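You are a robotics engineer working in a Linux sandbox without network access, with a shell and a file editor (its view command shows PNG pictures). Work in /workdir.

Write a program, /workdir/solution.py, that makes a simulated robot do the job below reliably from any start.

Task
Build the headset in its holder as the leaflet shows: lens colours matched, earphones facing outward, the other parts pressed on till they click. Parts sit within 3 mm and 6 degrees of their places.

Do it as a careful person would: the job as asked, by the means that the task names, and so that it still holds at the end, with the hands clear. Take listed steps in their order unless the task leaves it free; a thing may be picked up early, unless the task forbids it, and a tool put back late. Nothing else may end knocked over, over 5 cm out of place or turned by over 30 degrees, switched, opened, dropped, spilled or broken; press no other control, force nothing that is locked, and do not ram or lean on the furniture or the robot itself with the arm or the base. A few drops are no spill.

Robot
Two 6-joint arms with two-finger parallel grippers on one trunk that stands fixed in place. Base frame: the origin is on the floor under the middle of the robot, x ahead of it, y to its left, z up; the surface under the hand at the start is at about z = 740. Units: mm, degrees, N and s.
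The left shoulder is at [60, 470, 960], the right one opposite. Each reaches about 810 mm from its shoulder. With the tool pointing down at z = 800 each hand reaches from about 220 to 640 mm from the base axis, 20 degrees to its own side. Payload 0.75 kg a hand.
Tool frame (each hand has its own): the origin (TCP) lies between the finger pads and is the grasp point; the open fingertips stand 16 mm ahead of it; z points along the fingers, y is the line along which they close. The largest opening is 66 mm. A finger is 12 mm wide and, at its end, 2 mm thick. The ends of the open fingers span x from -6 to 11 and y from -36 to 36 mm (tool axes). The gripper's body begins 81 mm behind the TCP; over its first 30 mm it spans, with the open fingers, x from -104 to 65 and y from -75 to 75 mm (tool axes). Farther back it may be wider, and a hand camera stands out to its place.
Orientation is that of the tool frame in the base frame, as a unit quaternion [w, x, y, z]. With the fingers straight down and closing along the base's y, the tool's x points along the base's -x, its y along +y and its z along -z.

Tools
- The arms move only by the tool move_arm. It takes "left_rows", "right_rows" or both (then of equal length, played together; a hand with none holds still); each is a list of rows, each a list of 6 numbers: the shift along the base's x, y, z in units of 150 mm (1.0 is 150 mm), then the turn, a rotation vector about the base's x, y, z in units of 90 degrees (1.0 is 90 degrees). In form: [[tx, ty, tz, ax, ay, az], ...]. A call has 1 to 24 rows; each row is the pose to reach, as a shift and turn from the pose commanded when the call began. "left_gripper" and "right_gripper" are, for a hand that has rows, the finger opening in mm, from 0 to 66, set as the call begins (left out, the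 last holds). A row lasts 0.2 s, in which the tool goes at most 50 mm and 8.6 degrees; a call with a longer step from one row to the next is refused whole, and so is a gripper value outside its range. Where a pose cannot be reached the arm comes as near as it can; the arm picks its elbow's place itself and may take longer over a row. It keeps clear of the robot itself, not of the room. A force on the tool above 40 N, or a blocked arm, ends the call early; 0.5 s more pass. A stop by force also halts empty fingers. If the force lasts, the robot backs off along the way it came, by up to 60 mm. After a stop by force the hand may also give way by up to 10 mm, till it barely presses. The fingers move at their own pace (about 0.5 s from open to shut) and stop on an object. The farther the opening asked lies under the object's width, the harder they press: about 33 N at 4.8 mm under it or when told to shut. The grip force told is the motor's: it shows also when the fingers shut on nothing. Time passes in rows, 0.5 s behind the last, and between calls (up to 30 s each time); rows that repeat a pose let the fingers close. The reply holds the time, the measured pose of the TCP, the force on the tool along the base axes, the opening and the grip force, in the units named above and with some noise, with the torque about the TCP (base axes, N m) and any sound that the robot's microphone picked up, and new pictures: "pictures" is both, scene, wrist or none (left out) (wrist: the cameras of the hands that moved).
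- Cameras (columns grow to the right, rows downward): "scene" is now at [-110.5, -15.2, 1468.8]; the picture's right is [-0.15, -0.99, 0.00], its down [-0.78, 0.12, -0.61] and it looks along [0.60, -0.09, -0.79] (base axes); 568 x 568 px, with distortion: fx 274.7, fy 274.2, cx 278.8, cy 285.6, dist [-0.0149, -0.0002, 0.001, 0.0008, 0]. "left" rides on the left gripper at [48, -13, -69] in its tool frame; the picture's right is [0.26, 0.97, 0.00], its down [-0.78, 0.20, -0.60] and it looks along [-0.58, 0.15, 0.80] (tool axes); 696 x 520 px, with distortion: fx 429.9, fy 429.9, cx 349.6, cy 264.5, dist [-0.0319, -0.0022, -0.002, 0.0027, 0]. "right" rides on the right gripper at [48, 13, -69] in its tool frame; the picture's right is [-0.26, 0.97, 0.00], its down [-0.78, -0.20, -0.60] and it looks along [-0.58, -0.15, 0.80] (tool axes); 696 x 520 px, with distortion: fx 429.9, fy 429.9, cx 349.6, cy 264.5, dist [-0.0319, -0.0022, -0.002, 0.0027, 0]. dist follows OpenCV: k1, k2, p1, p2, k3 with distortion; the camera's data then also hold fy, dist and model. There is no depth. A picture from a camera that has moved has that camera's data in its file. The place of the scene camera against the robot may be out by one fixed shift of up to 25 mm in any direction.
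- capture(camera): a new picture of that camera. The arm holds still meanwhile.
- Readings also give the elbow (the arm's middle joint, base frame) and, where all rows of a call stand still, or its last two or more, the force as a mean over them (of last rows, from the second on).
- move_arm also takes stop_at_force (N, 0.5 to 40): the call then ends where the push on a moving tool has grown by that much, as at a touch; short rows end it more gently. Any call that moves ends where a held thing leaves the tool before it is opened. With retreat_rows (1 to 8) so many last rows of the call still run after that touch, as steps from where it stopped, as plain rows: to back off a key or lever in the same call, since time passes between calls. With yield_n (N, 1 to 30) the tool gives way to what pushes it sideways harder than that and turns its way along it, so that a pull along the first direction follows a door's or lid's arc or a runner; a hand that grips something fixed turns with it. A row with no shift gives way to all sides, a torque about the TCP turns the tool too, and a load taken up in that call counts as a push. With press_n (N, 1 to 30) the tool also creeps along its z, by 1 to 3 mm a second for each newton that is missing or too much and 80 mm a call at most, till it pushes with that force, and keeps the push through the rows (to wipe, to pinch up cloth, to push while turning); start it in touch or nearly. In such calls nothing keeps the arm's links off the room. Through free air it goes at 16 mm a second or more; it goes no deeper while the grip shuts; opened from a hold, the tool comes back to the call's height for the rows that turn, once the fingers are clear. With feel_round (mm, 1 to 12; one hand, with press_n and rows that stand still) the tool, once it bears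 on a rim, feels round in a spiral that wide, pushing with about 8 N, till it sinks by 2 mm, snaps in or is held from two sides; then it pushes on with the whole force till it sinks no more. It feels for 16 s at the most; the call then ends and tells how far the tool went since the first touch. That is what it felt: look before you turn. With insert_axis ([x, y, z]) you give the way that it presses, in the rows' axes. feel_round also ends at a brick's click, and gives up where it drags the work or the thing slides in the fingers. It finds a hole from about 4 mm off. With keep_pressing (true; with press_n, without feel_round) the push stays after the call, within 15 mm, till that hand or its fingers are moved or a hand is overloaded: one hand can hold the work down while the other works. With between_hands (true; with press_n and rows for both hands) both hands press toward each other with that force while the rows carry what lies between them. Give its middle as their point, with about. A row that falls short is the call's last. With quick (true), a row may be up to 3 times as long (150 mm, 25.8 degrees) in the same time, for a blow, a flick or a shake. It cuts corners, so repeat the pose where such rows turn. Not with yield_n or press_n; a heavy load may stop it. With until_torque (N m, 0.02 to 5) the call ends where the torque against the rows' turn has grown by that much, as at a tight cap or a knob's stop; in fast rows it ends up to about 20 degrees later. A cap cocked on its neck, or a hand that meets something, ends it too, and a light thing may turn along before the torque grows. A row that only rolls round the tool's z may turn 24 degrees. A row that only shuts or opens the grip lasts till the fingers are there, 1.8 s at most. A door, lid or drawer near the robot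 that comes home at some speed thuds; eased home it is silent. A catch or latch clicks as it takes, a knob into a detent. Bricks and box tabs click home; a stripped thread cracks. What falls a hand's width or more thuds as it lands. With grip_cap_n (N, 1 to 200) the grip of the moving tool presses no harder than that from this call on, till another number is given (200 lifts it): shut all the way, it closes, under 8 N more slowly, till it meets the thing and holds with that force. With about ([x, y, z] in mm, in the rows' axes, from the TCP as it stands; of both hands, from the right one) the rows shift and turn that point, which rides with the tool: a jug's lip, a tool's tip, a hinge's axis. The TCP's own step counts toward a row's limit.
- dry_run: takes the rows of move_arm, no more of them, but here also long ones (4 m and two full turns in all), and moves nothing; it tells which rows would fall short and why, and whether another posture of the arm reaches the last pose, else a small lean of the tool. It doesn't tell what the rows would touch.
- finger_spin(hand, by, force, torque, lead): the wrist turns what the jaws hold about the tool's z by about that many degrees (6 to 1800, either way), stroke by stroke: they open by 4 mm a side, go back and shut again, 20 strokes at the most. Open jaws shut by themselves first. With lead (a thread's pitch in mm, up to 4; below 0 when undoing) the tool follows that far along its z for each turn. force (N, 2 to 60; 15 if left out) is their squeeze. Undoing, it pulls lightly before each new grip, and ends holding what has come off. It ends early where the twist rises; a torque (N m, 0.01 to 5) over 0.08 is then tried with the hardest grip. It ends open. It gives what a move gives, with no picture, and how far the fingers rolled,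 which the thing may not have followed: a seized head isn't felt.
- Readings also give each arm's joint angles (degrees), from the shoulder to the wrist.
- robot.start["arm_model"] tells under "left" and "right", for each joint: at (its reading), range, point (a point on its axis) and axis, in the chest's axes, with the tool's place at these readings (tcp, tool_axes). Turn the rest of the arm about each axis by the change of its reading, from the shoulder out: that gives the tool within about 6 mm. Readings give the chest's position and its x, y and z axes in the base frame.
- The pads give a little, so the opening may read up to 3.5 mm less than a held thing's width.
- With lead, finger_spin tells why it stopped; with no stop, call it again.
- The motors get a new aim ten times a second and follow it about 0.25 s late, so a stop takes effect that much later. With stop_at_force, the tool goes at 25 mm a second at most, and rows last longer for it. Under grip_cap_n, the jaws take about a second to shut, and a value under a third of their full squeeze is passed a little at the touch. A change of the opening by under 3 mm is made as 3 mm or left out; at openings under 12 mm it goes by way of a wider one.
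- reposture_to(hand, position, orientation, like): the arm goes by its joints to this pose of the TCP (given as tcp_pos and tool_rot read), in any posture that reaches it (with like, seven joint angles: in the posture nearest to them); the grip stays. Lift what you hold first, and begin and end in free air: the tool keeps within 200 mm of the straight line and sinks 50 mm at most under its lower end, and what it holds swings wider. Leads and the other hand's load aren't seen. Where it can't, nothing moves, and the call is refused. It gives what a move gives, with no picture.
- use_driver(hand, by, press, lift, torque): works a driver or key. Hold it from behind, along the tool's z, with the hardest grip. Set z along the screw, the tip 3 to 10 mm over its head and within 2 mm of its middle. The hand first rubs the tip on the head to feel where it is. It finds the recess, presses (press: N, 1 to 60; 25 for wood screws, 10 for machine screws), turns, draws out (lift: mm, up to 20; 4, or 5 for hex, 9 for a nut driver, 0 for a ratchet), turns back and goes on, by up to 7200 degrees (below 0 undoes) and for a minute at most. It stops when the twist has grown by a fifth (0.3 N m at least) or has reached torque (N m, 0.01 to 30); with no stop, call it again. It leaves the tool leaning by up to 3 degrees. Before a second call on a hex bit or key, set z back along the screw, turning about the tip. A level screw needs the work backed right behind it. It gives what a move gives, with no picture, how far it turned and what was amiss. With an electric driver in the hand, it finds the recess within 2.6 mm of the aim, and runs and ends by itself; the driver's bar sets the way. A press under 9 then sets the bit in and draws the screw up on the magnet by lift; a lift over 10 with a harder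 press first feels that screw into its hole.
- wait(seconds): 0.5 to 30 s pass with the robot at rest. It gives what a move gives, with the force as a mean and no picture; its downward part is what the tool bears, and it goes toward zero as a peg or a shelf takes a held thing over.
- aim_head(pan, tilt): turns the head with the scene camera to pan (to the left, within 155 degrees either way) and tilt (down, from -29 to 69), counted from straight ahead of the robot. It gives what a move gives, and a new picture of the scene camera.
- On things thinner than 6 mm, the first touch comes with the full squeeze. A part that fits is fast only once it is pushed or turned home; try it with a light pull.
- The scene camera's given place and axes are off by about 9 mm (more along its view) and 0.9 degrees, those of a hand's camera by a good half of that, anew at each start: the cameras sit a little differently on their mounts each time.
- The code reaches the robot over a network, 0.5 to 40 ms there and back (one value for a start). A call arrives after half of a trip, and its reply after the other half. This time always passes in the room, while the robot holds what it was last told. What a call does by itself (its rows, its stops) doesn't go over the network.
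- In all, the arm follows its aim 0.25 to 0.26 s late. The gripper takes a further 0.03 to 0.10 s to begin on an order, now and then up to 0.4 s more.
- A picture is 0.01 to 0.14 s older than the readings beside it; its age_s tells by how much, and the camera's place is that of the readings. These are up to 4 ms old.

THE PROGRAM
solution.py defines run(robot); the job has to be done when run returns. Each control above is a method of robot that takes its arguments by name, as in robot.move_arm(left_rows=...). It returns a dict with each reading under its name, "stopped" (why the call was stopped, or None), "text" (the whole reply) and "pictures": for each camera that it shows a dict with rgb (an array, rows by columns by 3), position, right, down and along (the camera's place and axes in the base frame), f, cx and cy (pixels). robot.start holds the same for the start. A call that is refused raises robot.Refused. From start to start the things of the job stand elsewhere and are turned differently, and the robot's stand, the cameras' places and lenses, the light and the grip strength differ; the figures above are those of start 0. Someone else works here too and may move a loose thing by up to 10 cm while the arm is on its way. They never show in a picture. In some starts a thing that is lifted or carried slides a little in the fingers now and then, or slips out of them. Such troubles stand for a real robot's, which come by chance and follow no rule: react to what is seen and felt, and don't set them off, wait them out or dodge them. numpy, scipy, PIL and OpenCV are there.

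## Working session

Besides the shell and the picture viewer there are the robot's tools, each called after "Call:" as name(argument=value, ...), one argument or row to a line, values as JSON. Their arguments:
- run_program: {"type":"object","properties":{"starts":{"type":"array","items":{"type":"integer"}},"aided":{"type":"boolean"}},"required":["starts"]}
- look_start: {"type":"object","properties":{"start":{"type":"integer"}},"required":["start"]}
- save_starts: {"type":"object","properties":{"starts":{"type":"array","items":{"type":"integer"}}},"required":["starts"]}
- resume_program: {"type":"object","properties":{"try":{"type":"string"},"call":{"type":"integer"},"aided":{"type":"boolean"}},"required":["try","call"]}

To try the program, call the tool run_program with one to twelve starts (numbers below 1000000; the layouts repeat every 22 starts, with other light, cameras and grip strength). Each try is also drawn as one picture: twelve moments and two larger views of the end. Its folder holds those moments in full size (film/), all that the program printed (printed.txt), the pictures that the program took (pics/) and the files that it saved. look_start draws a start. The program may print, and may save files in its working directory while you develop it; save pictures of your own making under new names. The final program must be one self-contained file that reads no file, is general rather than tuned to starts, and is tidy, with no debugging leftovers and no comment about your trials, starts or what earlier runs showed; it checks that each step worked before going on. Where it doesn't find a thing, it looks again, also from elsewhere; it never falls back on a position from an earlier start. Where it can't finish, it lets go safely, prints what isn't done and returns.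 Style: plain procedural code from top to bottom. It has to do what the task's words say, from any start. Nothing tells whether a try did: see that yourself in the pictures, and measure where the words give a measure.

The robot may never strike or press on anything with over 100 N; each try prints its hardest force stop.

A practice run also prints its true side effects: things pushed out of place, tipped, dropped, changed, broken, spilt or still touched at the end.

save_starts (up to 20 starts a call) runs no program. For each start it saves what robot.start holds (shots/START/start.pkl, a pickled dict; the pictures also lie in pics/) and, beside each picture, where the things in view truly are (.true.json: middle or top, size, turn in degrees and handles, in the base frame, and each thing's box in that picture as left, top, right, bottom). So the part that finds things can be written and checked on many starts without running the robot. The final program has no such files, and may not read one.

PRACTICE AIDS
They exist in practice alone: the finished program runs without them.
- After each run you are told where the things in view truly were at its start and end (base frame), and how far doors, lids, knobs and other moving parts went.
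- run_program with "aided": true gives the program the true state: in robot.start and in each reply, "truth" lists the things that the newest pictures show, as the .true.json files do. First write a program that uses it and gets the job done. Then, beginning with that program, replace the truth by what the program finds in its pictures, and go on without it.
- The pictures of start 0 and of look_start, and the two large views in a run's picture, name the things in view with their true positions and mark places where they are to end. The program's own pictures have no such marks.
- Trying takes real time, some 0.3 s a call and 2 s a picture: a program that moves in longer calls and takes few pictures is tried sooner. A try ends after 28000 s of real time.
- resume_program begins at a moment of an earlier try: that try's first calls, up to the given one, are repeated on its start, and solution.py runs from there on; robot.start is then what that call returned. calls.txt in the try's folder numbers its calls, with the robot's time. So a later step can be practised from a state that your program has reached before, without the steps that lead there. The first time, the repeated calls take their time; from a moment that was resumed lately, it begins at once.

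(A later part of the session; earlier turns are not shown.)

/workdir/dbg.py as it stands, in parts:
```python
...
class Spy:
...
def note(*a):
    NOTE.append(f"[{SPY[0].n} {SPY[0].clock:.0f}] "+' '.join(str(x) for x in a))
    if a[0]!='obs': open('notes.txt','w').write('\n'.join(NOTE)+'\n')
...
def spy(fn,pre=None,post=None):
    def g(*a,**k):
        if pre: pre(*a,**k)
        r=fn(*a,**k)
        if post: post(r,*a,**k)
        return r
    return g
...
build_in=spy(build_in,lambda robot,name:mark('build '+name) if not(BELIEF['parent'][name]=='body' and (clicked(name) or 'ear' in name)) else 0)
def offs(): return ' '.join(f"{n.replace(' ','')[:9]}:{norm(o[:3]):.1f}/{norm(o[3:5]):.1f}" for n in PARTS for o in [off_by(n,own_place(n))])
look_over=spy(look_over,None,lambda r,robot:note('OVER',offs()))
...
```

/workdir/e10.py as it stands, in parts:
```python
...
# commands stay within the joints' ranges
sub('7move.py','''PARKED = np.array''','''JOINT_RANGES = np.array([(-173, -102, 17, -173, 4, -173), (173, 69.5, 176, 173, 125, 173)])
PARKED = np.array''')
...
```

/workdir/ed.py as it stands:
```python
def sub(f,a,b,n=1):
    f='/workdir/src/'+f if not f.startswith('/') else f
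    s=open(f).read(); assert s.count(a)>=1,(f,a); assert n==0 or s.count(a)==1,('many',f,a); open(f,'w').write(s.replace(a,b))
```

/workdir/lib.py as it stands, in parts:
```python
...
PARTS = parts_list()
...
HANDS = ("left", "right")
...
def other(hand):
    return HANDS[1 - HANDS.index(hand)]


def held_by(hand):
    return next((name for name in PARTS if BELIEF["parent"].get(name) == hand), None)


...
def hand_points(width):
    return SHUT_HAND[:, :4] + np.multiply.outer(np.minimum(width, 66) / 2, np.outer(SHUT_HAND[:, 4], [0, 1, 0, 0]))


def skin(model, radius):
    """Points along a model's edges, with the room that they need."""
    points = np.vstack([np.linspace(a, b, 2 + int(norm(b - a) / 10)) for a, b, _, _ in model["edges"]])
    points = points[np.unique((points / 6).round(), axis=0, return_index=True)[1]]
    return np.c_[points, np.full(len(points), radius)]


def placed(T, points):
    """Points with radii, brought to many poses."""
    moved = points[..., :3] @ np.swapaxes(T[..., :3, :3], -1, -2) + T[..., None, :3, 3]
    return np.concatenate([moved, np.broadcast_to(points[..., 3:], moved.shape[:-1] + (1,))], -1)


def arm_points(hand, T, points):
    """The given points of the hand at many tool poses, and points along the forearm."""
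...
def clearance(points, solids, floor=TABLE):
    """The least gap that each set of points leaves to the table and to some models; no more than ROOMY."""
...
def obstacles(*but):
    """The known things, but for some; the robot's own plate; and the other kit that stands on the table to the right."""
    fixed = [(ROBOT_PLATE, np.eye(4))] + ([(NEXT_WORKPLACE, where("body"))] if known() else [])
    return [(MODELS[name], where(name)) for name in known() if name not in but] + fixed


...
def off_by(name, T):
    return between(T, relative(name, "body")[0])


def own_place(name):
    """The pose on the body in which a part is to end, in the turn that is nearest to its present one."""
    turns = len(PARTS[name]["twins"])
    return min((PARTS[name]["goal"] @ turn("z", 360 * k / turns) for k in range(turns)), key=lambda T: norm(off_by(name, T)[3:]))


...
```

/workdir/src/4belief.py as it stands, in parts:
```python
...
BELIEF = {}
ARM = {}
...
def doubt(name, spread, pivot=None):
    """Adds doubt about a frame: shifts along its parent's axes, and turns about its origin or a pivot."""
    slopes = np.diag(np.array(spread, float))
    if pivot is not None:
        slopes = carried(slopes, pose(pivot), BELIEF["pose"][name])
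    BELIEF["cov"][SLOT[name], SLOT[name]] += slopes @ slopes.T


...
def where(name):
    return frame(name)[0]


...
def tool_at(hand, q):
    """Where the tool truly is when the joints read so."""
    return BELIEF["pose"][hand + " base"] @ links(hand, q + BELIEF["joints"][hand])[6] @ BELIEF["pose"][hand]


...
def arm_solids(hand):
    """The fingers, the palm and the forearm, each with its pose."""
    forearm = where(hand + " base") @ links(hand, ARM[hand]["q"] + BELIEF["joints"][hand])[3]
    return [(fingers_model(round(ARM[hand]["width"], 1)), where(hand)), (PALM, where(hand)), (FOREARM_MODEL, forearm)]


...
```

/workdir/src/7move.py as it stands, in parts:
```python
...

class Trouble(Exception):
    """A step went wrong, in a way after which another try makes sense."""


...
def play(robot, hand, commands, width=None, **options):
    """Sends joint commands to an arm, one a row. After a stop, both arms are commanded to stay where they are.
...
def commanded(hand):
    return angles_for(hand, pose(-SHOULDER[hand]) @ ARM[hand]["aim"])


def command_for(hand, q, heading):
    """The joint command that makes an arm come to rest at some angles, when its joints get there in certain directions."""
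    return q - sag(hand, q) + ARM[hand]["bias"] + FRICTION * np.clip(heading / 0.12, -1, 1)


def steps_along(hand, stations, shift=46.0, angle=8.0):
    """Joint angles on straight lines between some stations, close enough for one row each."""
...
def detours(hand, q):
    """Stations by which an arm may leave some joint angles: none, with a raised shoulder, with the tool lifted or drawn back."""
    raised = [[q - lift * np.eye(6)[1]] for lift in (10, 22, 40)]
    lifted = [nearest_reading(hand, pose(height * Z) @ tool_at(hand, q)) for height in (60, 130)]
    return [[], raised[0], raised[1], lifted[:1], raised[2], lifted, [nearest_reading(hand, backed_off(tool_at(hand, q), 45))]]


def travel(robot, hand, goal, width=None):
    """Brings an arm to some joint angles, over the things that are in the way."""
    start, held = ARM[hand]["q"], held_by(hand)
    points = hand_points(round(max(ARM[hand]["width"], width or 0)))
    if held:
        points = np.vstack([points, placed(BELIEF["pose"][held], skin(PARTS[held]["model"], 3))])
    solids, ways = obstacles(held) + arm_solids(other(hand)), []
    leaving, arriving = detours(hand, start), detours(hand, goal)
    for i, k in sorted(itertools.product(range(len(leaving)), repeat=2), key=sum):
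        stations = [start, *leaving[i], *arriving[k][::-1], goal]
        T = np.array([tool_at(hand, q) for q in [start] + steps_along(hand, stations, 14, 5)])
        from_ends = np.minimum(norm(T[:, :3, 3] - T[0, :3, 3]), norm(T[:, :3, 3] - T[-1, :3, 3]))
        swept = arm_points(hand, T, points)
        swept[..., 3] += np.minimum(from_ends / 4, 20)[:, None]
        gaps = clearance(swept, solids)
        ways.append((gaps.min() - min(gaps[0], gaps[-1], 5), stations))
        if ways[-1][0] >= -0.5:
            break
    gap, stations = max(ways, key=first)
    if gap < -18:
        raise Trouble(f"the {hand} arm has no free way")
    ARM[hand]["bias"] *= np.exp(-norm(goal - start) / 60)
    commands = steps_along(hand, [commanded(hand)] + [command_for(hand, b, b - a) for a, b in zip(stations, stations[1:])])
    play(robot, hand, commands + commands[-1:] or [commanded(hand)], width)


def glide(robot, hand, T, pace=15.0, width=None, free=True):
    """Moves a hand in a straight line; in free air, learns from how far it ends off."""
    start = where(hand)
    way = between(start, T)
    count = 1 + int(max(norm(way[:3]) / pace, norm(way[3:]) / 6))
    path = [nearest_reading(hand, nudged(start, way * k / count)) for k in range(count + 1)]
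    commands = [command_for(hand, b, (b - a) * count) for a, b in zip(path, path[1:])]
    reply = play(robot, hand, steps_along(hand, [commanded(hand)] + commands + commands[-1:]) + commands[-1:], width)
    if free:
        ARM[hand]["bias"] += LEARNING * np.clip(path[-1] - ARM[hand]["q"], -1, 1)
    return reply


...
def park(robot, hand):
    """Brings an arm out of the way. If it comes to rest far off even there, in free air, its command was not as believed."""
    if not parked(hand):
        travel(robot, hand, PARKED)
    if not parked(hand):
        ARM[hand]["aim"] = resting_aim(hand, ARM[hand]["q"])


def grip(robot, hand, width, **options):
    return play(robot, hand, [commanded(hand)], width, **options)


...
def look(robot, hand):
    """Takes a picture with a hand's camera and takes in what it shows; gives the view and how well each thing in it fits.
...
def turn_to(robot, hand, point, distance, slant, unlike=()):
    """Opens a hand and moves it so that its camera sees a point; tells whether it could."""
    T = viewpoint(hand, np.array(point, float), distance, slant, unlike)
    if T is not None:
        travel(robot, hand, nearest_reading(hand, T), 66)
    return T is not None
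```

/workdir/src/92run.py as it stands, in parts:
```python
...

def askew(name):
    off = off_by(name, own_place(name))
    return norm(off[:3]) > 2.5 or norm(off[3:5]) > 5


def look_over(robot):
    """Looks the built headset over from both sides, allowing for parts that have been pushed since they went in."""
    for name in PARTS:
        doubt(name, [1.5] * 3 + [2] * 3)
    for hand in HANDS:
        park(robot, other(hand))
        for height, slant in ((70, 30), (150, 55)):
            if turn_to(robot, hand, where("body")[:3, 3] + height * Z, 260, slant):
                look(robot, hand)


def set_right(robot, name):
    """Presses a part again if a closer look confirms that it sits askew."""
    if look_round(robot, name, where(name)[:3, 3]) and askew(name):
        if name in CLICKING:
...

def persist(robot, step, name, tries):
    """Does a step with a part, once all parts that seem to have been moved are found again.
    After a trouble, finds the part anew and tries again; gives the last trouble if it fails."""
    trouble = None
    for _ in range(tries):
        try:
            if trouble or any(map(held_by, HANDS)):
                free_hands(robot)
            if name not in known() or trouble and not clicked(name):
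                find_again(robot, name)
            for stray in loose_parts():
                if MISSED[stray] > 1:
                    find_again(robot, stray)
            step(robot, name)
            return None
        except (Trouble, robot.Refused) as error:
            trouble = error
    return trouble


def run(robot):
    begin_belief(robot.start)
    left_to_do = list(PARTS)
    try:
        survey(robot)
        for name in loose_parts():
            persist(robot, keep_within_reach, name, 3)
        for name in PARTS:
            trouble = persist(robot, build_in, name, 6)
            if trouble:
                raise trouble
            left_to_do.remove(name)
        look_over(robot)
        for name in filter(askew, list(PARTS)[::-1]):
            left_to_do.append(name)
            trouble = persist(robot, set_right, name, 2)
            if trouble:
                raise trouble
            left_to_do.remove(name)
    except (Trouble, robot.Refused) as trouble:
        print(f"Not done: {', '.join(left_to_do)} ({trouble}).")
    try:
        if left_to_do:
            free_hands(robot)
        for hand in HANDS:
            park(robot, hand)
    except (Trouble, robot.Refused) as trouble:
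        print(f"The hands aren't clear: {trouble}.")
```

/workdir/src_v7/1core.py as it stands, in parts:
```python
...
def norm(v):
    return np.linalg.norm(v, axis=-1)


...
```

```bash
cd /workdir; cat > e11.py <<'E'
from ed import sub
sub('7move.py','''    """Brings an arm to some joint angles, over the things that are in the way."""
    start, held = ARM[hand]["q"], held_by(hand)
    points = hand_points(round(max(ARM[hand]["width"], width or 0)))
    if held:
        points = np.vstack([points, placed(BELIEF["pose"][held], skin(PARTS[held]["model"], 3))])
    solids, ways = obstacles(held) + arm_solids(other(hand)), []
''','''    """Brings an arm to some joint angles, over the things that are in the way. The fingers narrow before it and widen after it."""
    if width is not None and width < ARM[hand]["width"] - 2:
        grip(robot, hand, width)
    stations = free_way(hand, goal)
    ARM[hand]["bias"] *= np.exp(-norm(goal - stations[0]) / 60)
    commands = steps_along(hand, [commanded(hand)] + [command_for(hand, b, b - a) for a, b in zip(stations, stations[1:])])
    play(robot, hand, commands + commands[-1:] or [commanded(hand)])
    if width is not None and width > ARM[hand]["width"] + 2:
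        grip(robot, hand, width)
@@''')
import re
s=open('src/7move.py').read()
a=s.index('@@'); b=s.index('def glide')
s=s[:a]+'\n\n'+s[b:]
s=s.replace('def travel(robot','''def free_way(hand, goal):
    """Stations on a way to some joint angles that leaves ever more room, the farther it is from its ends."""
    start, held = ARM[hand]["q"], held_by(hand)
    points = hand_points(round(ARM[hand]["width"]))
    if held:
        points = np.vstack([points, placed(BELIEF["pose"][held], skin(PARTS[held]["model"], 3))])
    solids, ways = obstacles(held) + arm_solids(other(hand)), []
    leaving, arriving = detours(hand, start), detours(hand, goal)
    for i, k in sorted(itertools.product(range(len(leaving)), repeat=2), key=sum):
        stations = [start, *leaving[i], *arriving[k][::-1], goal]
        T = np.array([tool_at(hand, q) for q in [start] + steps_along(hand, stations, 14, 5)])
        from_ends = norm(T[:, None, :3, 3] - T[[0, -1], :3, 3])
        swept, margins = arm_points(hand, T, points), np.minimum(from_ends.min(1) / 4, 20)
        swept[..., 3] += margins[:, None]
        spare = clearance(swept, solids)
        spare -= np.minimum(spare[[0, -1]], 5)[from_ends.argmin(1)]
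        ways.append((spare.min(), (spare + margins).min(), stations))
        if spare.min() >= -0.5:
            break
    _, gap, stations = max(ways, key=first)
    if gap < -8:
        raise Trouble(f"the {hand} arm has no free way")
    return stations


def travel(robot''')
s=s.replace('"""Opens a hand and moves it so that its camera sees a point; tells whether it could."""','"""Moves a hand so that its camera sees a point between the open fingers; tells whether it could."""')
open('src/7move.py','w').write(s)

s=open('src/92run.py').read()
a=s.index('def askew'); b=s.index('def persist')
s=s[:a]+'''def look_over(robot):
    """Looks the built headset over from both sides; gives the parts that are seen to sit askew. The rings hide the barrels."""
    for name in PARTS:
        doubt(name, [1.5] * 3 + [2] * 3)
    for hand in HANDS:
        park(robot, other(hand))
        for height, slant in ((70, 30), (150, 55)):
            if turn_to(robot, hand, where("body")[:3, 3] + height * Z, 260, slant):
                look(robot, hand)
    offs = {name: off_by(name, own_place(name)) for name in PARTS if "barrel" not in name}
    return [name for name, off in offs.items() if norm(off[:3]) > 3.5 or norm(off[3:]) > 7]


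'''+s[b:]
a=s.index('        look_over(robot)\n'); b=s.index('    except (Trouble, robot.Refused) as trouble:\n        print(f"Not done')
s=s[:a]+'''        for name in look_over(robot):
            print(f"Not done: the {name} seems to sit askew.")
'''+s[b:]
open('src/92run.py','w').write(s)
s=open('dbg.py').read()
s=re.sub(r'set_right=spy.*\n','',s)
s=s.replace('{norm(o[3:5]):.1f}','{norm(o[3:]):.1f}')
s=s.replace('class Trouble','''def _way(stations,hand,goal):
    held=held_by(hand); points=hand_points(round(ARM[hand]["width"]))
    if held: points=np.vstack([points,placed(BELIEF["pose"][held],skin(PARTS[held]["model"],3))])
    T=np.array([tool_at(hand,q) for q in stations[:1]+steps_along(hand,stations,14,5)]); g=clearance(arm_points(hand,T,points),obstacles(held)+arm_solids(other(hand)))
    if g.min()<1 or len(stations)>3: note('WAY',hand,len(stations),g[[0,-1]].round(1),g.min().round(1),g.argmin(),len(g))
free_way=spy(free_way,None,_way)
class Trouble''')
open('dbg.py','w').write(s)
E
python3 e11.py; sed -n 76,125p src/7move.py; tail -32 src/92run.py; python3 build.py dbg.py; python3 -c "import solution"; cat src/1core.py | head -60
```

```text
def detours(hand, q):
    """Stations by which an arm may leave some joint angles: none, with a raised shoulder, with the tool lifted or drawn back."""
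    raised = [[q - lift * np.eye(6)[1]] for lift in (10, 22, 40)]
    lifted = [nearest_reading(hand, pose(height * Z) @ tool_at(hand, q)) for height in (60, 130)]
    return [[], raised[0], raised[1], lifted[:1], raised[2], lifted, [nearest_reading(hand, backed_off(tool_at(hand, q), 45))]]


def free_way(hand, goal):
    """Stations on a way to some joint angles that leaves ever more room, the farther it is from its ends."""
    start, held = ARM[hand]["q"], held_by(hand)
    points = hand_points(round(ARM[hand]["width"]))
    if held:
        points = np.vstack([points, placed(BELIEF["pose"][held], skin(PARTS[held]["model"], 3))])
    solids, ways = obstacles(held) + arm_solids(other(hand)), []
    leaving, arriving = detours(hand, start), detours(hand, goal)
    for i, k in sorted(itertools.product(range(len(leaving)), repeat=2), key=sum):
        stations = [start, *leaving[i], *arriving[k][::-1], goal]
        T = np.array([tool_at(hand, q) for q in [start] + steps_along(hand, stations, 14, 5)])
        from_ends = norm(T[:, None, :3, 3] - T[[0, -1], :3, 3])
        swept, margins = arm_points(hand, T, points), np.minimum(from_ends.min(1) / 4, 20)
        swept[..., 3] += margins[:, None]
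        spare = clearance(swept, solids)
        spare -= np.minimum(spare[[0, -1]], 5)[from_ends.argmin(1)]
        ways.append((spare.min(), (spare + margins).min(), stations))
        if spare.min() >= -0.5:
            break
    _, gap, stations = max(ways, key=first)
    if gap < -8:
        raise Trouble(f"the {hand} arm has no free way")
    return stations


def travel(robot, hand, goal, width=None):
    """Brings an arm to some joint angles, over the things that are in the way. The fingers narrow before it and widen after it."""
    if width is not None and width < ARM[hand]["width"] - 2:
        grip(robot, hand, width)
    stations = free_way(hand, goal)
    ARM[hand]["bias"] *= np.exp(-norm(goal - stations[0]) / 60)
    commands = steps_along(hand, [commanded(hand)] + [command_for(hand, b, b - a) for a, b in zip(stations, stations[1:])])
    play(robot, hand, commands + commands[-1:] or [commanded(hand)])
    if width is not None and width > ARM[hand]["width"] + 2:
        grip(robot, hand, width)


def glide(robot, hand, T, pace=15.0, width=None, free=True):
    """Moves a hand in a straight line; in free air, learns from how far it ends off."""
    start = where(hand)
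    way = between(start, T)
                if MISSED[stray] > 1:
                    find_again(robot, stray)
            step(robot, name)
            return None
        except (Trouble, robot.Refused) as error:
            trouble = error
    return trouble


def run(robot):
    begin_belief(robot.start)
    left_to_do = list(PARTS)
    try:
        survey(robot)
        for name in loose_parts():
            persist(robot, keep_within_reach, name, 3)
        for name in PARTS:
            trouble = persist(robot, build_in, name, 6)
            if trouble:
                raise trouble
            left_to_do.remove(name)
        for name in look_over(robot):
            print(f"Not done: the {name} seems to sit askew.")
    except (Trouble, robot.Refused) as trouble:
        print(f"Not done: {', '.join(left_to_do)} ({trouble}).")
    try:
        if left_to_do:
            free_hands(robot)
        for hand in HANDS:
            park(robot, hand)
    except (Trouble, robot.Refused) as trouble:
        print(f"The hands aren't clear: {trouble}.")
import contextlib
import copy
import functools
import itertools

import cv2
import numpy as np
from scipy.spatial import ConvexHull, cKDTree
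from scipy.spatial.transform import Rotation

# ---------------------------------------------------------------- poses


def pose(p=(0, 0, 0), rot=None):
    T = np.eye(4)
    T[:3, 3] = p
    if rot is not None:
        T[:3, :3] = rot
    return T


def turn(axis, degrees):
    """A pose that only turns about x, y or z."""
    i, j = {"x": (1, 2), "y": (2, 0), "z": (0, 1)}[axis]
    c, s = np.cos(np.radians(degrees)), np.sin(np.radians(degrees))
    T = np.eye(4)
    T[i, i], T[i, j], T[j, i], T[j, j] = c, -s, s, c
    return T


def inv(T):
    return pose(-T[:3, :3].T @ T[:3, 3], T[:3, :3].T)


def apply(T, points):
    return np.asarray(points, float) @ T[:3, :3].T + T[:3, 3]


def nudged(T, d):
    """T shifted by d[:3] (mm) and turned about its own origin by the rotation vector d[3:] (degrees)."""
    return pose(T[:3, 3] + d[:3], cv2.Rodrigues(np.radians(np.asarray(d[3:], float)))[0] @ T[:3, :3])


def between(A, B):
    """The nudge that takes pose A to pose B."""
    return np.r_[B[:3, 3] - A[:3, 3], Rotation.from_matrix(B[:3, :3] @ A[:3, :3].T).as_rotvec(degrees=True)]


def norm(v):
    return np.linalg.norm(v, axis=-1)


def first(entry):
    return entry[0]


# ---------------------------------------------------------------- solid models


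def box(x0, x1, y0, y1, z0, z1):
```

```bash
cd /workdir; python3 - <<'E'
from ed import sub
sub('92run.py','''{', '.join(left_to_do)} ({trouble})''','''{', '.join(left_to_do) or 'the last look'} ({trouble})''')
E
python3 build.py dbg.py; python3 -c "import solution"; rm -rf src_v8; cp -r src src_v8; df -h /workdir | tail -1
```

```text
/dev/vda        252G  9.4G   72G  12% /
```

Call:
run_program(
  starts=[152,153,154,155,156,157,158,159,160,161,162,163],
)

```text
start 152: the program ran to its end; ended at 1102 s after 676 calls; force stops 1, the hardest at 40 N; side effects: none; picture: runs/031_start152/film.png
truly, at the start (base frame, mm): earphone middle [410.0, 125.0, 758.0], turned -117.0 degrees; earphone middle [473.0, 124.0, 758.0], turned 22.0 degrees; nose guard middle [358.0, -32.0, 747.0], turned -165.0 degrees; blue lens barrel middle [308.0, 281.0, 753.0], turned 120.0 degrees; orange lens barrel middle [641.0, 135.0, 753.0], turned 105.0 degrees; blue lens ring middle [345.0, 209.0, 745.0], turned 179.0 degrees; orange lens ring middle [333.0, 50.0, 745.0], turned 103.0 degrees; face cushion middle [495.0, 257.0, 759.0], turned 100.0 degrees; strap arm middle [467.0, -193.0, 808.0], turned 0.0 degrees; strap arm middle [527.0, -193.0, 808.0], turned 0.0 degrees; head band middle [682.0, -281.0, 761.0], turned -73.0 degrees; strap dial middle [452.0, -324.0, 747.0], turned 161.0 degrees; headset body middle [547.0, -15.0, 777.0], turned -90.0 degrees
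truly, at the end (base frame, mm): earphone middle [547.0, -108.0, 856.0], turned -90.0 degrees; earphone middle [546.0, 77.0, 856.0], turned 90.0 degrees; nose guard middle [513.0, -16.0, 800.0], turned 90.0 degrees; blue lens barrel middle [549.0, 16.0, 801.0], turned -75.0 degrees; orange lens barrel middle [550.0, -48.0, 801.0], turned 108.0 degrees; blue lens ring middle [549.0, 16.0, 814.0], turned 16.0 degrees; orange lens ring middle [550.0, -48.0, 814.0], turned 123.0 degrees; face cushion middle [547.0, -16.0, 807.0], turned -90.0 degrees; strap arm middle [546.0, 71.0, 852.0], turned -90.0 degrees; strap arm middle [547.0, -103.0, 852.0], turned -90.0 degrees; head band middle [547.0, -16.0, 943.0], turned 90.0 degrees; strap dial middle [547.0, -16.0, 985.0], turned 131.0 degrees; short divider middle [607.0, -580.0, 766.0], turned -90.0 degrees; short divider middle [647.0, -580.0, 766.0], turned -90.0 degrees

start 153: the program ran to its end; ended at 757 s after 469 calls; force stops 0; side effects: none; picture: runs/031_start153/film.png
truly, at the start (base frame, mm): earphone middle [311.0, 116.0, 758.0], turned -162.0 degrees; earphone middle [304.0, -70.0, 758.0], turned 139.0 degrees; nose guard middle [340.0, 261.0, 747.0], turned -175.0 degrees; blue lens barrel middle [331.0, 202.0, 753.0], turned -158.0 degrees; orange lens barrel middle [276.0, 26.0, 753.0], turned -130.0 degrees; blue lens ring middle [384.0, -113.0, 745.0], turned 118.0 degrees; orange lens ring middle [372.0, -26.0, 745.0], turned -23.0 degrees; face cushion middle [478.0, 170.0, 759.0], turned -154.0 degrees; strap arm middle [417.0, -243.0, 808.0], turned 0.0 degrees; strap arm middle [477.0, -243.0, 808.0], turned 0.0 degrees; head band middle [606.0, -254.0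, 761.0], turned 90.0 degrees; strap dial middle [515.0, -405.0, 747.0], turned 135.0 degrees; headset body middle [497.0, -65.0, 777.0], turned -90.0 degrees
truly, at the end (base frame, mm): earphone middle [496.0, -158.0, 856.0], turned -90.0 degrees; earphone middle [496.0, 27.0, 856.0], turned 88.0 degrees; nose guard middle [462.0, -66.0, 800.0], turned -90.0 degrees; blue lens barrel middle [499.0, -34.0, 801.0], turned 82.0 degrees; orange lens barrel middle [499.0, -98.0, 801.0], turned 126.0 degrees; blue lens ring middle [499.0, -34.0, 814.0], turned 164.0 degrees; orange lens ring middle [499.0, -98.0, 814.0], turned -98.0 degrees; face cushion middle [496.0, -66.0, 807.0], turned -90.0 degrees; strap arm middle [496.0, 21.0, 852.0], turned -92.0 degrees; strap arm middle [496.0, -153.0, 852.0], turned 90.0 degrees; head band middle [496.0, -66.0, 943.0], turned 90.0 degrees; strap dial middle [496.0, -66.0, 985.0], turned 135.0 degrees; short divider middle [557.0, -630.0, 766.0], turned -90.0 degrees; short divider middle [597.0, -630.0, 766.0], turned -90.0 degrees

start 154: the program ran to its end; ended at 810 s after 517 calls; force stops 0; side effects: none; picture: runs/031_start154/film.png
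truly, at the start (base frame, mm): earphone middle [572.0, -159.0, 758.0], turned 63.0 degrees; earphone middle [314.0, -343.0, 758.0], turned 162.0 degrees; nose guard middle [361.0, -223.0, 747.0], turned 111.0 degrees; blue lens barrel middle [518.0, 152.0, 753.0], turned 31.0 degrees; orange lens barrel middle [330.0, -45.0, 753.0], turned 179.0 degrees; blue lens ring middle [381.0, 232.0, 745.0], turned -108.0 degrees; orange lens ring middle [238.0, -53.0, 745.0], turned -36.0 degrees; face cushion middle [372.0, 78.0, 759.0], turned -161.0 degrees; strap arm middle [367.0, -293.0, 808.0], turned 0.0 degrees; strap arm middle [427.0, -293.0, 808.0], turned 0.0 degrees; head band middle [545.0, -463.0, 761.0], turned -12.0 degrees; strap dial middle [524.0, -277.0, 747.0], turned -167.0 degrees; headset body middle [447.0, -115.0, 777.0], turned -90.0 degrees
truly, at the end (base frame, mm): earphone middle [447.0, -22.0, 856.0], turned 90.0 degrees; earphone middle [448.0, -207.0, 856.0], turned -90.0 degrees; nose guard middle [413.0, -115.0, 800.0], turned 91.0 degrees; blue lens barrel middle [450.0, -83.0, 801.0], turned 61.0 degrees; orange lens barrel middle [450.0, -147.0, 801.0], turned 179.0 degrees; blue lens ring middle [450.0, -83.0, 814.0], turned 87.0 degrees; orange lens ring middle [450.0, -147.0, 814.0], turned -36.0 degrees; face cushion middle [447.0, -115.0, 807.0], turned -90.0 degrees; strap arm middle [447.0, -28.0, 852.0], turned 90.0 degrees; strap arm middle [447.0, -202.0, 852.0], turned 90.0 degrees; head band middle [447.0, -115.0, 943.0], turned 90.0 degrees; strap dial middle [447.0, -115.0, 985.0], turned 102.0 degrees; short divider middle [507.0, -680.0, 766.0], turned -90.0 degrees; short divider middle [547.0, -680.0, 766.0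], turned -90.0 degrees; long divider middle [587.0, -680.0, 766.0], turned -90.0 degrees
Not done: the right strap arm seems to sit askew.

start 155: the program ran to its end; ended at 892 s after 571 calls; force stops 0; side effects: none; picture: runs/031_start155/film.png
truly, at the start (base frame, mm): earphone middle [364.0, -168.0, 758.0], turned 169.0 degrees; earphone middle [342.0, 148.0, 758.0], turned 103.0 degrees; nose guard middle [649.0, 144.0, 747.0], turned 149.0 degrees; blue lens barrel middle [368.0, 400.0, 753.0], turned -13.0 degrees; orange lens barrel middle [348.0, 210.0, 753.0], turned 101.0 degrees; blue lens ring middle [698.0, 312.0, 745.0], turned 62.0 degrees; orange lens ring middle [414.0, 70.0, 745.0], turned -116.0 degrees; face cushion middle [505.0, 315.0, 759.0], turned 23.0 degrees; strap arm middle [467.0, -93.0, 808.0], turned 0.0 degrees; strap arm middle [527.0, -93.0, 808.0], turned 0.0 degrees; head band middle [608.0, -265.0, 761.0], turned -107.0 degrees; strap dial middle [380.0, -72.0, 747.0], turned 125.0 degrees; headset body middle [547.0, 85.0, 777.0], turned -90.0 degrees
truly, at the end (base frame, mm): earphone middle [546.0, -7.0, 856.0], turned -91.0 degrees; earphone middle [545.0, 179.0, 856.0], turned 92.0 degrees; nose guard middle [512.0, 86.0, 800.0], turned 89.0 degrees; blue lens barrel middle [549.0, 118.0, 801.0], turned -118.0 degrees; orange lens barrel middle [549.0, 54.0, 801.0], turned 147.0 degrees; blue lens ring middle [549.0, 118.0, 814.0], turned 62.0 degrees; orange lens ring middle [549.0, 54.0, 814.0], turned -161.0 degrees; face cushion middle [546.0, 86.0, 807.0], turned -90.0 degrees; strap arm middle [546.0, 173.0, 852.0], turned 92.0 degrees; strap arm middle [546.0, -1.0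, 852.0], turned -92.0 degrees; head band middle [546.0, 86.0, 943.0], turned 90.0 degrees; strap dial middle [546.0, 86.0, 985.0], turned 137.0 degrees; short divider middle [607.0, -480.0, 766.0], turned -90.0 degrees; short divider middle [647.0, -480.0, 766.0], turned -90.0 degrees

start 156: the program ran to its end; ended at 751 s after 485 calls; force stops 0; side effects: none; picture: runs/031_start156/film.png
truly, at the start (base frame, mm): earphone middle [448.0, -373.0, 758.0], turned 10.0 degrees; earphone middle [337.0, -417.0, 758.0], turned -110.0 degrees; nose guard middle [394.0, -74.0, 747.0], turned -19.0 degrees; blue lens barrel middle [364.0, -5.0, 753.0], turned -45.0 degrees; orange lens barrel middle [290.0, 25.0, 753.0], turned -110.0 degrees; blue lens ring middle [381.0, -135.0, 745.0], turned -68.0 degrees; orange lens ring middle [293.0, -44.0, 745.0], turned -86.0 degrees; face cushion middle [595.0, 156.0, 759.0], turned 32.0 degrees; strap arm middle [417.0, -293.0, 808.0], turned 0.0 degrees; strap arm middle [477.0, -293.0, 808.0], turned 0.0 degrees; head band middle [534.0, -424.0, 761.0], turned 98.0 degrees; strap dial middle [311.0, -270.0, 747.0], turned 61.0 degrees; headset body middle [497.0, -115.0, 777.0], turned -90.0 degrees; leaflet middle [765.0, -249.0, 873.0], turned -74.0 degrees
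truly, at the end (base frame, mm): earphone middle [496.0, -23.0, 856.0], turned 90.0 degrees; earphone middle [496.0, -208.0, 856.0], turned -90.0 degrees; nose guard middle [462.0, -116.0, 800.0], turned 90.0 degrees; blue lens barrel middle [499.0, -84.0, 801.0], turned -59.0 degrees; orange lens barrel middle [499.0, -148.0, 801.0], turned -140.0 degrees; blue lens ring middle [499.0, -84.0, 814.0], turned 143.0 degrees; orange lens ring middle [499.0, -148.0, 814.0], turned 78.0 degrees; face cushion middle [496.0, -116.0, 807.0], turned -90.0 degrees; strap arm middle [496.0, -29.0, 852.0], turned 89.0 degrees; strap arm middle [496.0, -203.0, 852.0], turned 90.0 degrees; head band middle [496.0, -116.0, 943.0], turned 90.0 degrees; strap dial middle [496.0, -116.0, 985.0], turned 152.0 degrees; short divider middle [557.0, -680.0, 766.0], turned -90.0 degrees; short divider middle [597.0, -680.0, 766.0], turned -90.0 degrees

start 157: the program ran to its end; ended at 926 s after 574 calls; force stops 0; side effects: none; picture: runs/031_start157/film.png
truly, at the start (base frame, mm): earphone middle [616.0, -142.0, 758.0], turned -154.0 degrees; earphone middle [323.0, -118.0, 758.0], turned 77.0 degrees; nose guard middle [632.0, -208.0, 747.0], turned -161.0 degrees; blue lens barrel middle [309.0, 89.0, 753.0], turned 43.0 degrees; orange lens barrel middle [533.0, 84.0, 753.0], turned 12.0 degrees; blue lens ring middle [615.0, -41.0, 745.0], turned 24.0 degrees; orange lens ring middle [331.0, -295.0, 745.0], turned 78.0 degrees; face cushion middle [510.0, 209.0, 759.0], turned 160.0 degrees; strap arm middle [417.0, -243.0, 808.0], turned 0.0 degrees; strap arm middle [477.0, -243.0, 808.0], turned 0.0 degrees; head band middle [631.0, -355.0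, 761.0], turned 44.0 degrees; strap dial middle [362.0, -188.0, 747.0], turned 95.0 degrees; headset body middle [497.0, -65.0, 777.0], turned -90.0 degrees
truly, at the end (base frame, mm): earphone middle [495.0, 26.0, 856.0], turned 91.0 degrees; earphone middle [496.0, -159.0, 856.0], turned -90.0 degrees; nose guard middle [462.0, -66.0, 800.0], turned -91.0 degrees; blue lens barrel middle [499.0, -34.0, 801.0], turned 14.0 degrees; orange lens barrel middle [499.0, -98.0, 801.0], turned -124.0 degrees; blue lens ring middle [499.0, -34.0, 814.0], turned -30.0 degrees; orange lens ring middle [499.0, -98.0, 814.0], turned -131.0 degrees; face cushion middle [496.0, -66.0, 807.0], turned -90.0 degrees; strap arm middle [496.0, 21.0, 852.0], turned 91.0 degrees; strap arm middle [496.0, -153.0, 852.0], turned 90.0 degrees; head band middle [496.0, -66.0, 943.0], turned 90.0 degrees; strap dial middle [496.0, -66.0, 985.0], turned -129.0 degrees; short divider middle [557.0, -630.0, 766.0], turned -90.0 degrees; short divider middle [597.0, -630.0, 766.0], turned -90.0 degrees

start 158: the program ran to its end; ended at 890 s after 575 calls; force stops 0; side effects: none; picture: runs/031_start158/film.png
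truly, at the start (base frame, mm): earphone middle [459.0, -203.0, 758.0], turned -137.0 degrees; earphone middle [479.0, 60.0, 758.0], turned 92.0 degrees; nose guard middle [575.0, -241.0, 747.0], turned 4.0 degrees; blue lens barrel middle [500.0, 329.0, 753.0], turned 164.0 degrees; orange lens barrel middle [406.0, 184.0, 753.0], turned 154.0 degrees; blue lens ring middle [396.0, -156.0, 745.0], turned 179.0 degrees; orange lens ring middle [398.0, 107.0, 745.0], turned -27.0 degrees; face cushion middle [624.0, 271.0, 759.0], turned -114.0 degrees; strap arm middle [517.0, -143.0, 808.0], turned 0.0 degrees; strap arm middle [577.0, -143.0, 808.0], turned 0.0 degrees; head band middle [740.0, -205.0, 761.0], turned 124.0 degrees; strap dial middle [622.0, -100.0, 747.0], turned 129.0 degrees; blue tea caddy middle [662.0, -925.0, 770.0], turned -90.0 degrees; tea chest middle [736.0, -765.0, 761.0], turned -90.0 degrees; black tea caddy middle [662.0, -1000.0, 770.0], turned -90.0 degrees; short divider middle [657.0, -530.0, 766.0], turned -90.0 degrees
truly, at the end (base frame, mm): earphone middle [596.0, -57.0, 856.0], turned -91.0 degrees; earphone middle [596.0, 128.0, 856.0], turned 90.0 degrees; nose guard middle [562.0, 35.0, 800.0], turned 90.0 degrees; blue lens barrel middle [599.0, 67.0, 801.0], turned 15.0 degrees; orange lens barrel middle [599.0, 3.0, 801.0], turned -145.0 degrees; blue lens ring middle [599.0, 67.0, 814.0], turned -165.0 degrees; orange lens ring middle [599.0, 3.0, 814.0], turned -132.0 degrees; face cushion middle [596.0, 35.0, 807.0], turned -90.0 degrees; strap arm middle [596.0, 122.0, 852.0], turned -90.0 degrees; strap arm middle [596.0, -52.0, 852.0], turned -91.0 degrees; head band middle [596.0, 35.0, 943.0], turned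 90.0 degrees; strap dial middle [596.0, 35.0, 985.0], turned -154.0 degrees; short divider middle [657.0, -530.0, 766.0], turned -90.0 degrees

start 159: the program ran to its end; ended at 702 s after 455 calls; force stops 0; side effects: none; picture: runs/031_start159/film.png
truly, at the start (base frame, mm): earphone middle [375.0, -43.0, 758.0], turned 154.0 degrees; earphone middle [367.0, -172.0, 758.0], turned -44.0 degrees; nose guard middle [307.0, -122.0, 747.0], turned -11.0 degrees; blue lens barrel middle [370.0, 371.0, 753.0], turned -30.0 degrees; orange lens barrel middle [347.0, 32.0, 753.0], turned -158.0 degrees; blue lens ring middle [291.0, 147.0, 745.0], turned 145.0 degrees; orange lens ring middle [381.0, 109.0, 745.0], turned -156.0 degrees; face cushion middle [416.0, 259.0, 759.0], turned 169.0 degrees; strap arm middle [417.0, -143.0, 808.0], turned 0.0 degrees; strap arm middle [477.0, -143.0, 808.0], turned 0.0 degrees; head band middle [567.0, -194.0, 761.0], turned -92.0 degrees; strap dial middle [300.0, -193.0, 747.0], turned -138.0 degrees; headset body middle [497.0, 35.0, 777.0], turned -90.0 degrees
truly, at the end (base frame, mm): earphone middle [496.0, 127.0, 856.0], turned 91.0 degrees; earphone middle [496.0, -58.0, 856.0], turned -90.0 degrees; nose guard middle [462.0, 35.0, 800.0], turned -89.0 degrees; blue lens barrel middle [499.0, 67.0, 801.0], turned 89.0 degrees; orange lens barrel middle [499.0, 3.0, 801.0], turned 172.0 degrees; blue lens ring middle [499.0, 67.0, 814.0], turned -123.0 degrees; orange lens ring middle [499.0, 3.0, 814.0], turned 160.0 degrees; face cushion middle [496.0, 35.0, 807.0], turned -90.0 degrees; strap arm middle [496.0, 122.0, 852.0], turned 91.0 degrees; strap arm middle [496.0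, -52.0, 852.0], turned -90.0 degrees; head band middle [496.0, 35.0, 943.0], turned 90.0 degrees; strap dial middle [496.0, 35.0, 985.0], turned 104.0 degrees; short divider middle [557.0, -530.0, 766.0], turned -90.0 degrees; short divider middle [597.0, -530.0, 766.0], turned -90.0 degrees; long divider middle [637.0, -530.0, 766.0], turned -90.0 degrees

start 160: the program ran to its end; ended at 786 s after 500 calls; force stops 0; side effects: none; picture: runs/031_start160/film.png
truly, at the start (base frame, mm): earphone middle [396.0, -14.0, 758.0], turned 17.0 degrees; earphone middle [378.0, -83.0, 758.0], turned -7.0 degrees; nose guard middle [438.0, 194.0, 747.0], turned -6.0 degrees; blue lens barrel middle [435.0, 361.0, 753.0], turned 45.0 degrees; orange lens barrel middle [352.0, 289.0, 753.0], turned -88.0 degrees; blue lens ring middle [413.0, 83.0, 745.0], turned -162.0 degrees; orange lens ring middle [374.0, 201.0, 745.0], turned 158.0 degrees; face cushion middle [570.0, 281.0, 759.0], turned -60.0 degrees; strap arm middle [467.0, -143.0, 808.0], turned 0.0 degrees; strap arm middle [527.0, -143.0, 808.0], turned 0.0 degrees; head band middle [577.0, -282.0, 761.0], turned 37.0 degrees; strap dial middle [628.0, -113.0, 747.0], turned -55.0 degrees; headset body middle [547.0, 35.0, 777.0], turned -90.0 degrees
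truly, at the end (base frame, mm): earphone middle [547.0, 127.0, 856.0], turned 90.0 degrees; earphone middle [547.0, -58.0, 856.0], turned -90.0 degrees; nose guard middle [514.0, 35.0, 800.0], turned -90.0 degrees; blue lens barrel middle [551.0, 67.0, 801.0], turned 105.0 degrees; orange lens barrel middle [551.0, 3.0, 801.0], turned -28.0 degrees; blue lens ring middle [551.0, 67.0, 814.0], turned 124.0 degrees; orange lens ring middle [550.0, 3.0, 814.0], turned 102.0 degrees; face cushion middle [548.0, 35.0, 807.0], turned -90.0 degrees; strap arm middle [548.0, 122.0, 852.0], turned 90.0 degrees; strap arm middle [547.0, -52.0, 852.0], turned -90.0 degrees; head band middle [548.0, 35.0, 943.0], turned 90.0 degrees; strap dial middle [548.0, 35.0, 985.0], turned -69.0 degrees; short divider middle [607.0, -530.0, 766.0], turned -90.0 degrees; short divider middle [647.0, -530.0, 766.0], turned -90.0 degrees
Not done: the right strap arm seems to sit askew.

start 161: the program ran to its end; ended at 782 s after 515 calls; force stops 0; side effects: none; picture: runs/031_start161/film.png
truly, at the start (base frame, mm): earphone middle [487.0, 213.0, 758.0], turned 115.0 degrees; earphone middle [545.0, -126.0, 758.0], turned -57.0 degrees; nose guard middle [384.0, 11.0, 747.0], turned 24.0 degrees; blue lens barrel middle [463.0, 322.0, 753.0], turned -82.0 degrees; orange lens barrel middle [316.0, 203.0, 753.0], turned -82.0 degrees; blue lens ring middle [299.0, 78.0, 745.0], turned 178.0 degrees; orange lens ring middle [383.0, 133.0, 745.0], turned -100.0 degrees; face cushion middle [670.0, 261.0, 759.0], turned 89.0 degrees; strap arm middle [417.0, -143.0, 808.0], turned 0.0 degrees; strap arm middle [477.0, -143.0, 808.0], turned 0.0 degrees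; head band middle [443.0, -255.0, 761.0], turned 128.0 degrees; strap dial middle [364.0, -51.0, 747.0], turned -88.0 degrees; headset body middle [497.0, 35.0, 777.0], turned -90.0 degrees
truly, at the end (base frame, mm): earphone middle [496.0, 127.0, 856.0], turned 91.0 degrees; earphone middle [497.0, -58.0, 856.0], turned -90.0 degrees; nose guard middle [462.0, 35.0, 800.0], turned -90.0 degrees; blue lens barrel middle [499.0, 67.0, 801.0], turned 69.0 degrees; orange lens barrel middle [499.0, 3.0, 801.0], turned 143.0 degrees; blue lens ring middle [499.0, 67.0, 814.0], turned 133.0 degrees; orange lens ring middle [499.0, 3.0, 814.0], turned -158.0 degrees; face cushion middle [496.0, 35.0, 807.0], turned -90.0 degrees; strap arm middle [496.0, 122.0, 852.0], turned 91.0 degrees; strap arm middle [496.0, -52.0, 852.0], turned -90.0 degrees; head band middle [496.0, 35.0, 943.0], turned 90.0 degrees; strap dial middle [496.0, 35.0, 985.0], turned -102.0 degrees; short divider middle [557.0, -530.0, 766.0], turned -90.0 degrees; short divider middle [597.0, -530.0, 766.0], turned -90.0 degrees; long divider middle [637.0, -530.0, 766.0], turned -90.0 degrees

start 162: the program ran to its end; ended at 824 s after 538 calls; force stops 0; side effects: none; picture: runs/031_start162/film.png
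truly, at the start (base frame, mm): earphone middle [349.0, -229.0, 758.0], turned -9.0 degrees; earphone middle [409.0, -308.0, 758.0], turned 124.0 degrees; nose guard middle [387.0, -143.0, 749.0], turned 97.0 degrees; blue lens barrel middle [350.0, 351.0, 753.0], turned -160.0 degrees; orange lens barrel middle [358.0, 147.0, 753.0], turned -57.0 degrees; blue lens ring middle [371.0, 45.0, 745.0], turned -147.0 degrees; orange lens ring middle [284.0, -77.0, 745.0], turned 127.0 degrees; face cushion middle [493.0, 306.0, 759.0], turned 180.0 degrees; strap arm middle [417.0, -143.0, 808.0], turned 0.0 degrees; strap arm middle [477.0, -143.0, 808.0], turned 0.0 degrees; head band middle [639.0, -188.0, 761.0], turned -9.0 degrees; strap dial middle [548.0, 191.0, 747.0], turned -105.0 degrees; headset body middle [497.0, 35.0, 777.0], turned -90.0 degrees
truly, at the end (base frame, mm): earphone middle [496.0, 127.0, 856.0], turned 91.0 degrees; earphone middle [496.0, -58.0, 856.0], turned -90.0 degrees; nose guard middle [462.0, 35.0, 800.0], turned 90.0 degrees; blue lens barrel middle [499.0, 67.0, 801.0], turned -39.0 degrees; orange lens barrel middle [499.0, 3.0, 801.0], turned -146.0 degrees; blue lens ring middle [499.0, 67.0, 814.0], turned -148.0 degrees; orange lens ring middle [499.0, 3.0, 814.0], turned -158.0 degrees; face cushion middle [496.0, 35.0, 807.0], turned -90.0 degrees; strap arm middle [496.0, 122.0, 852.0], turned 91.0 degrees; strap arm middle [496.0, -52.0, 852.0], turned -90.0 degrees; head band middle [496.0, 35.0, 943.0], turned 90.0 degrees; strap dial middle [496.0, 35.0, 985.0], turned -42.0 degrees; short divider middle [557.0, -530.0, 766.0], turned -90.0 degrees; short divider middle [597.0, -530.0, 766.0], turned -90.0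 degrees; long divider middle [637.0, -530.0, 766.0], turned -90.0 degrees
Not done: the right strap arm seems to sit askew.

start 163: the program ran to its end; ended at 821 s after 530 calls; force stops 0; side effects: none; picture: runs/031_start163/film.png
truly, at the start (base frame, mm): earphone middle [581.0, -110.0, 758.0], turned -99.0 degrees; earphone middle [282.0, -225.0, 758.0], turned -76.0 degrees; nose guard middle [372.0, -56.0, 747.0], turned 25.0 degrees; blue lens barrel middle [375.0, 152.0, 753.0], turned -132.0 degrees; orange lens barrel middle [320.0, 66.0, 753.0], turned 40.0 degrees; blue lens ring middle [352.0, 318.0, 745.0], turned -15.0 degrees; orange lens ring middle [624.0, 100.0, 745.0], turned 168.0 degrees; face cushion middle [515.0, 281.0, 759.0], turned 79.0 degrees; strap arm middle [417.0, -143.0, 808.0], turned 0.0 degrees; strap arm middle [477.0, -143.0, 808.0], turned 0.0 degrees; head band middle [468.0, -287.0, 761.0], turned -177.0 degrees; strap dial middle [305.0, 214.0, 747.0], turned -117.0 degrees; headset body middle [497.0, 35.0, 777.0], turned -90.0 degrees
truly, at the end (base frame, mm): earphone middle [497.0, -57.0, 856.0], turned -89.0 degrees; earphone middle [495.0, 128.0, 856.0], turned 92.0 degrees; nose guard middle [462.0, 35.0, 800.0], turned 91.0 degrees; blue lens barrel middle [499.0, 67.0, 801.0], turned -101.0 degrees; orange lens barrel middle [499.0, 3.0, 801.0], turned 86.0 degrees; blue lens ring middle [499.0, 67.0, 814.0], turned 150.0 degrees; orange lens ring middle [499.0, 4.0, 814.0], turned 153.0 degrees; face cushion middle [496.0, 35.0, 807.0], turned -90.0 degrees; strap arm middle [496.0, 122.0, 852.0], turned 92.0 degrees; strap arm middle [497.0, -52.0, 852.0], turned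 -89.0 degrees; head band middle [496.0, 35.0, 943.0], turned 90.0 degrees; strap dial middle [496.0, 35.0, 985.0], turned 107.0 degrees; short divider middle [557.0, -530.0, 766.0], turned -90.0 degrees; short divider middle [597.0, -530.0, 766.0], turned -90.0 degrees; long divider middle [637.0, -530.0, 766.0], turned -90.0 degrees
Not done: the right strap arm seems to sit askew.
```

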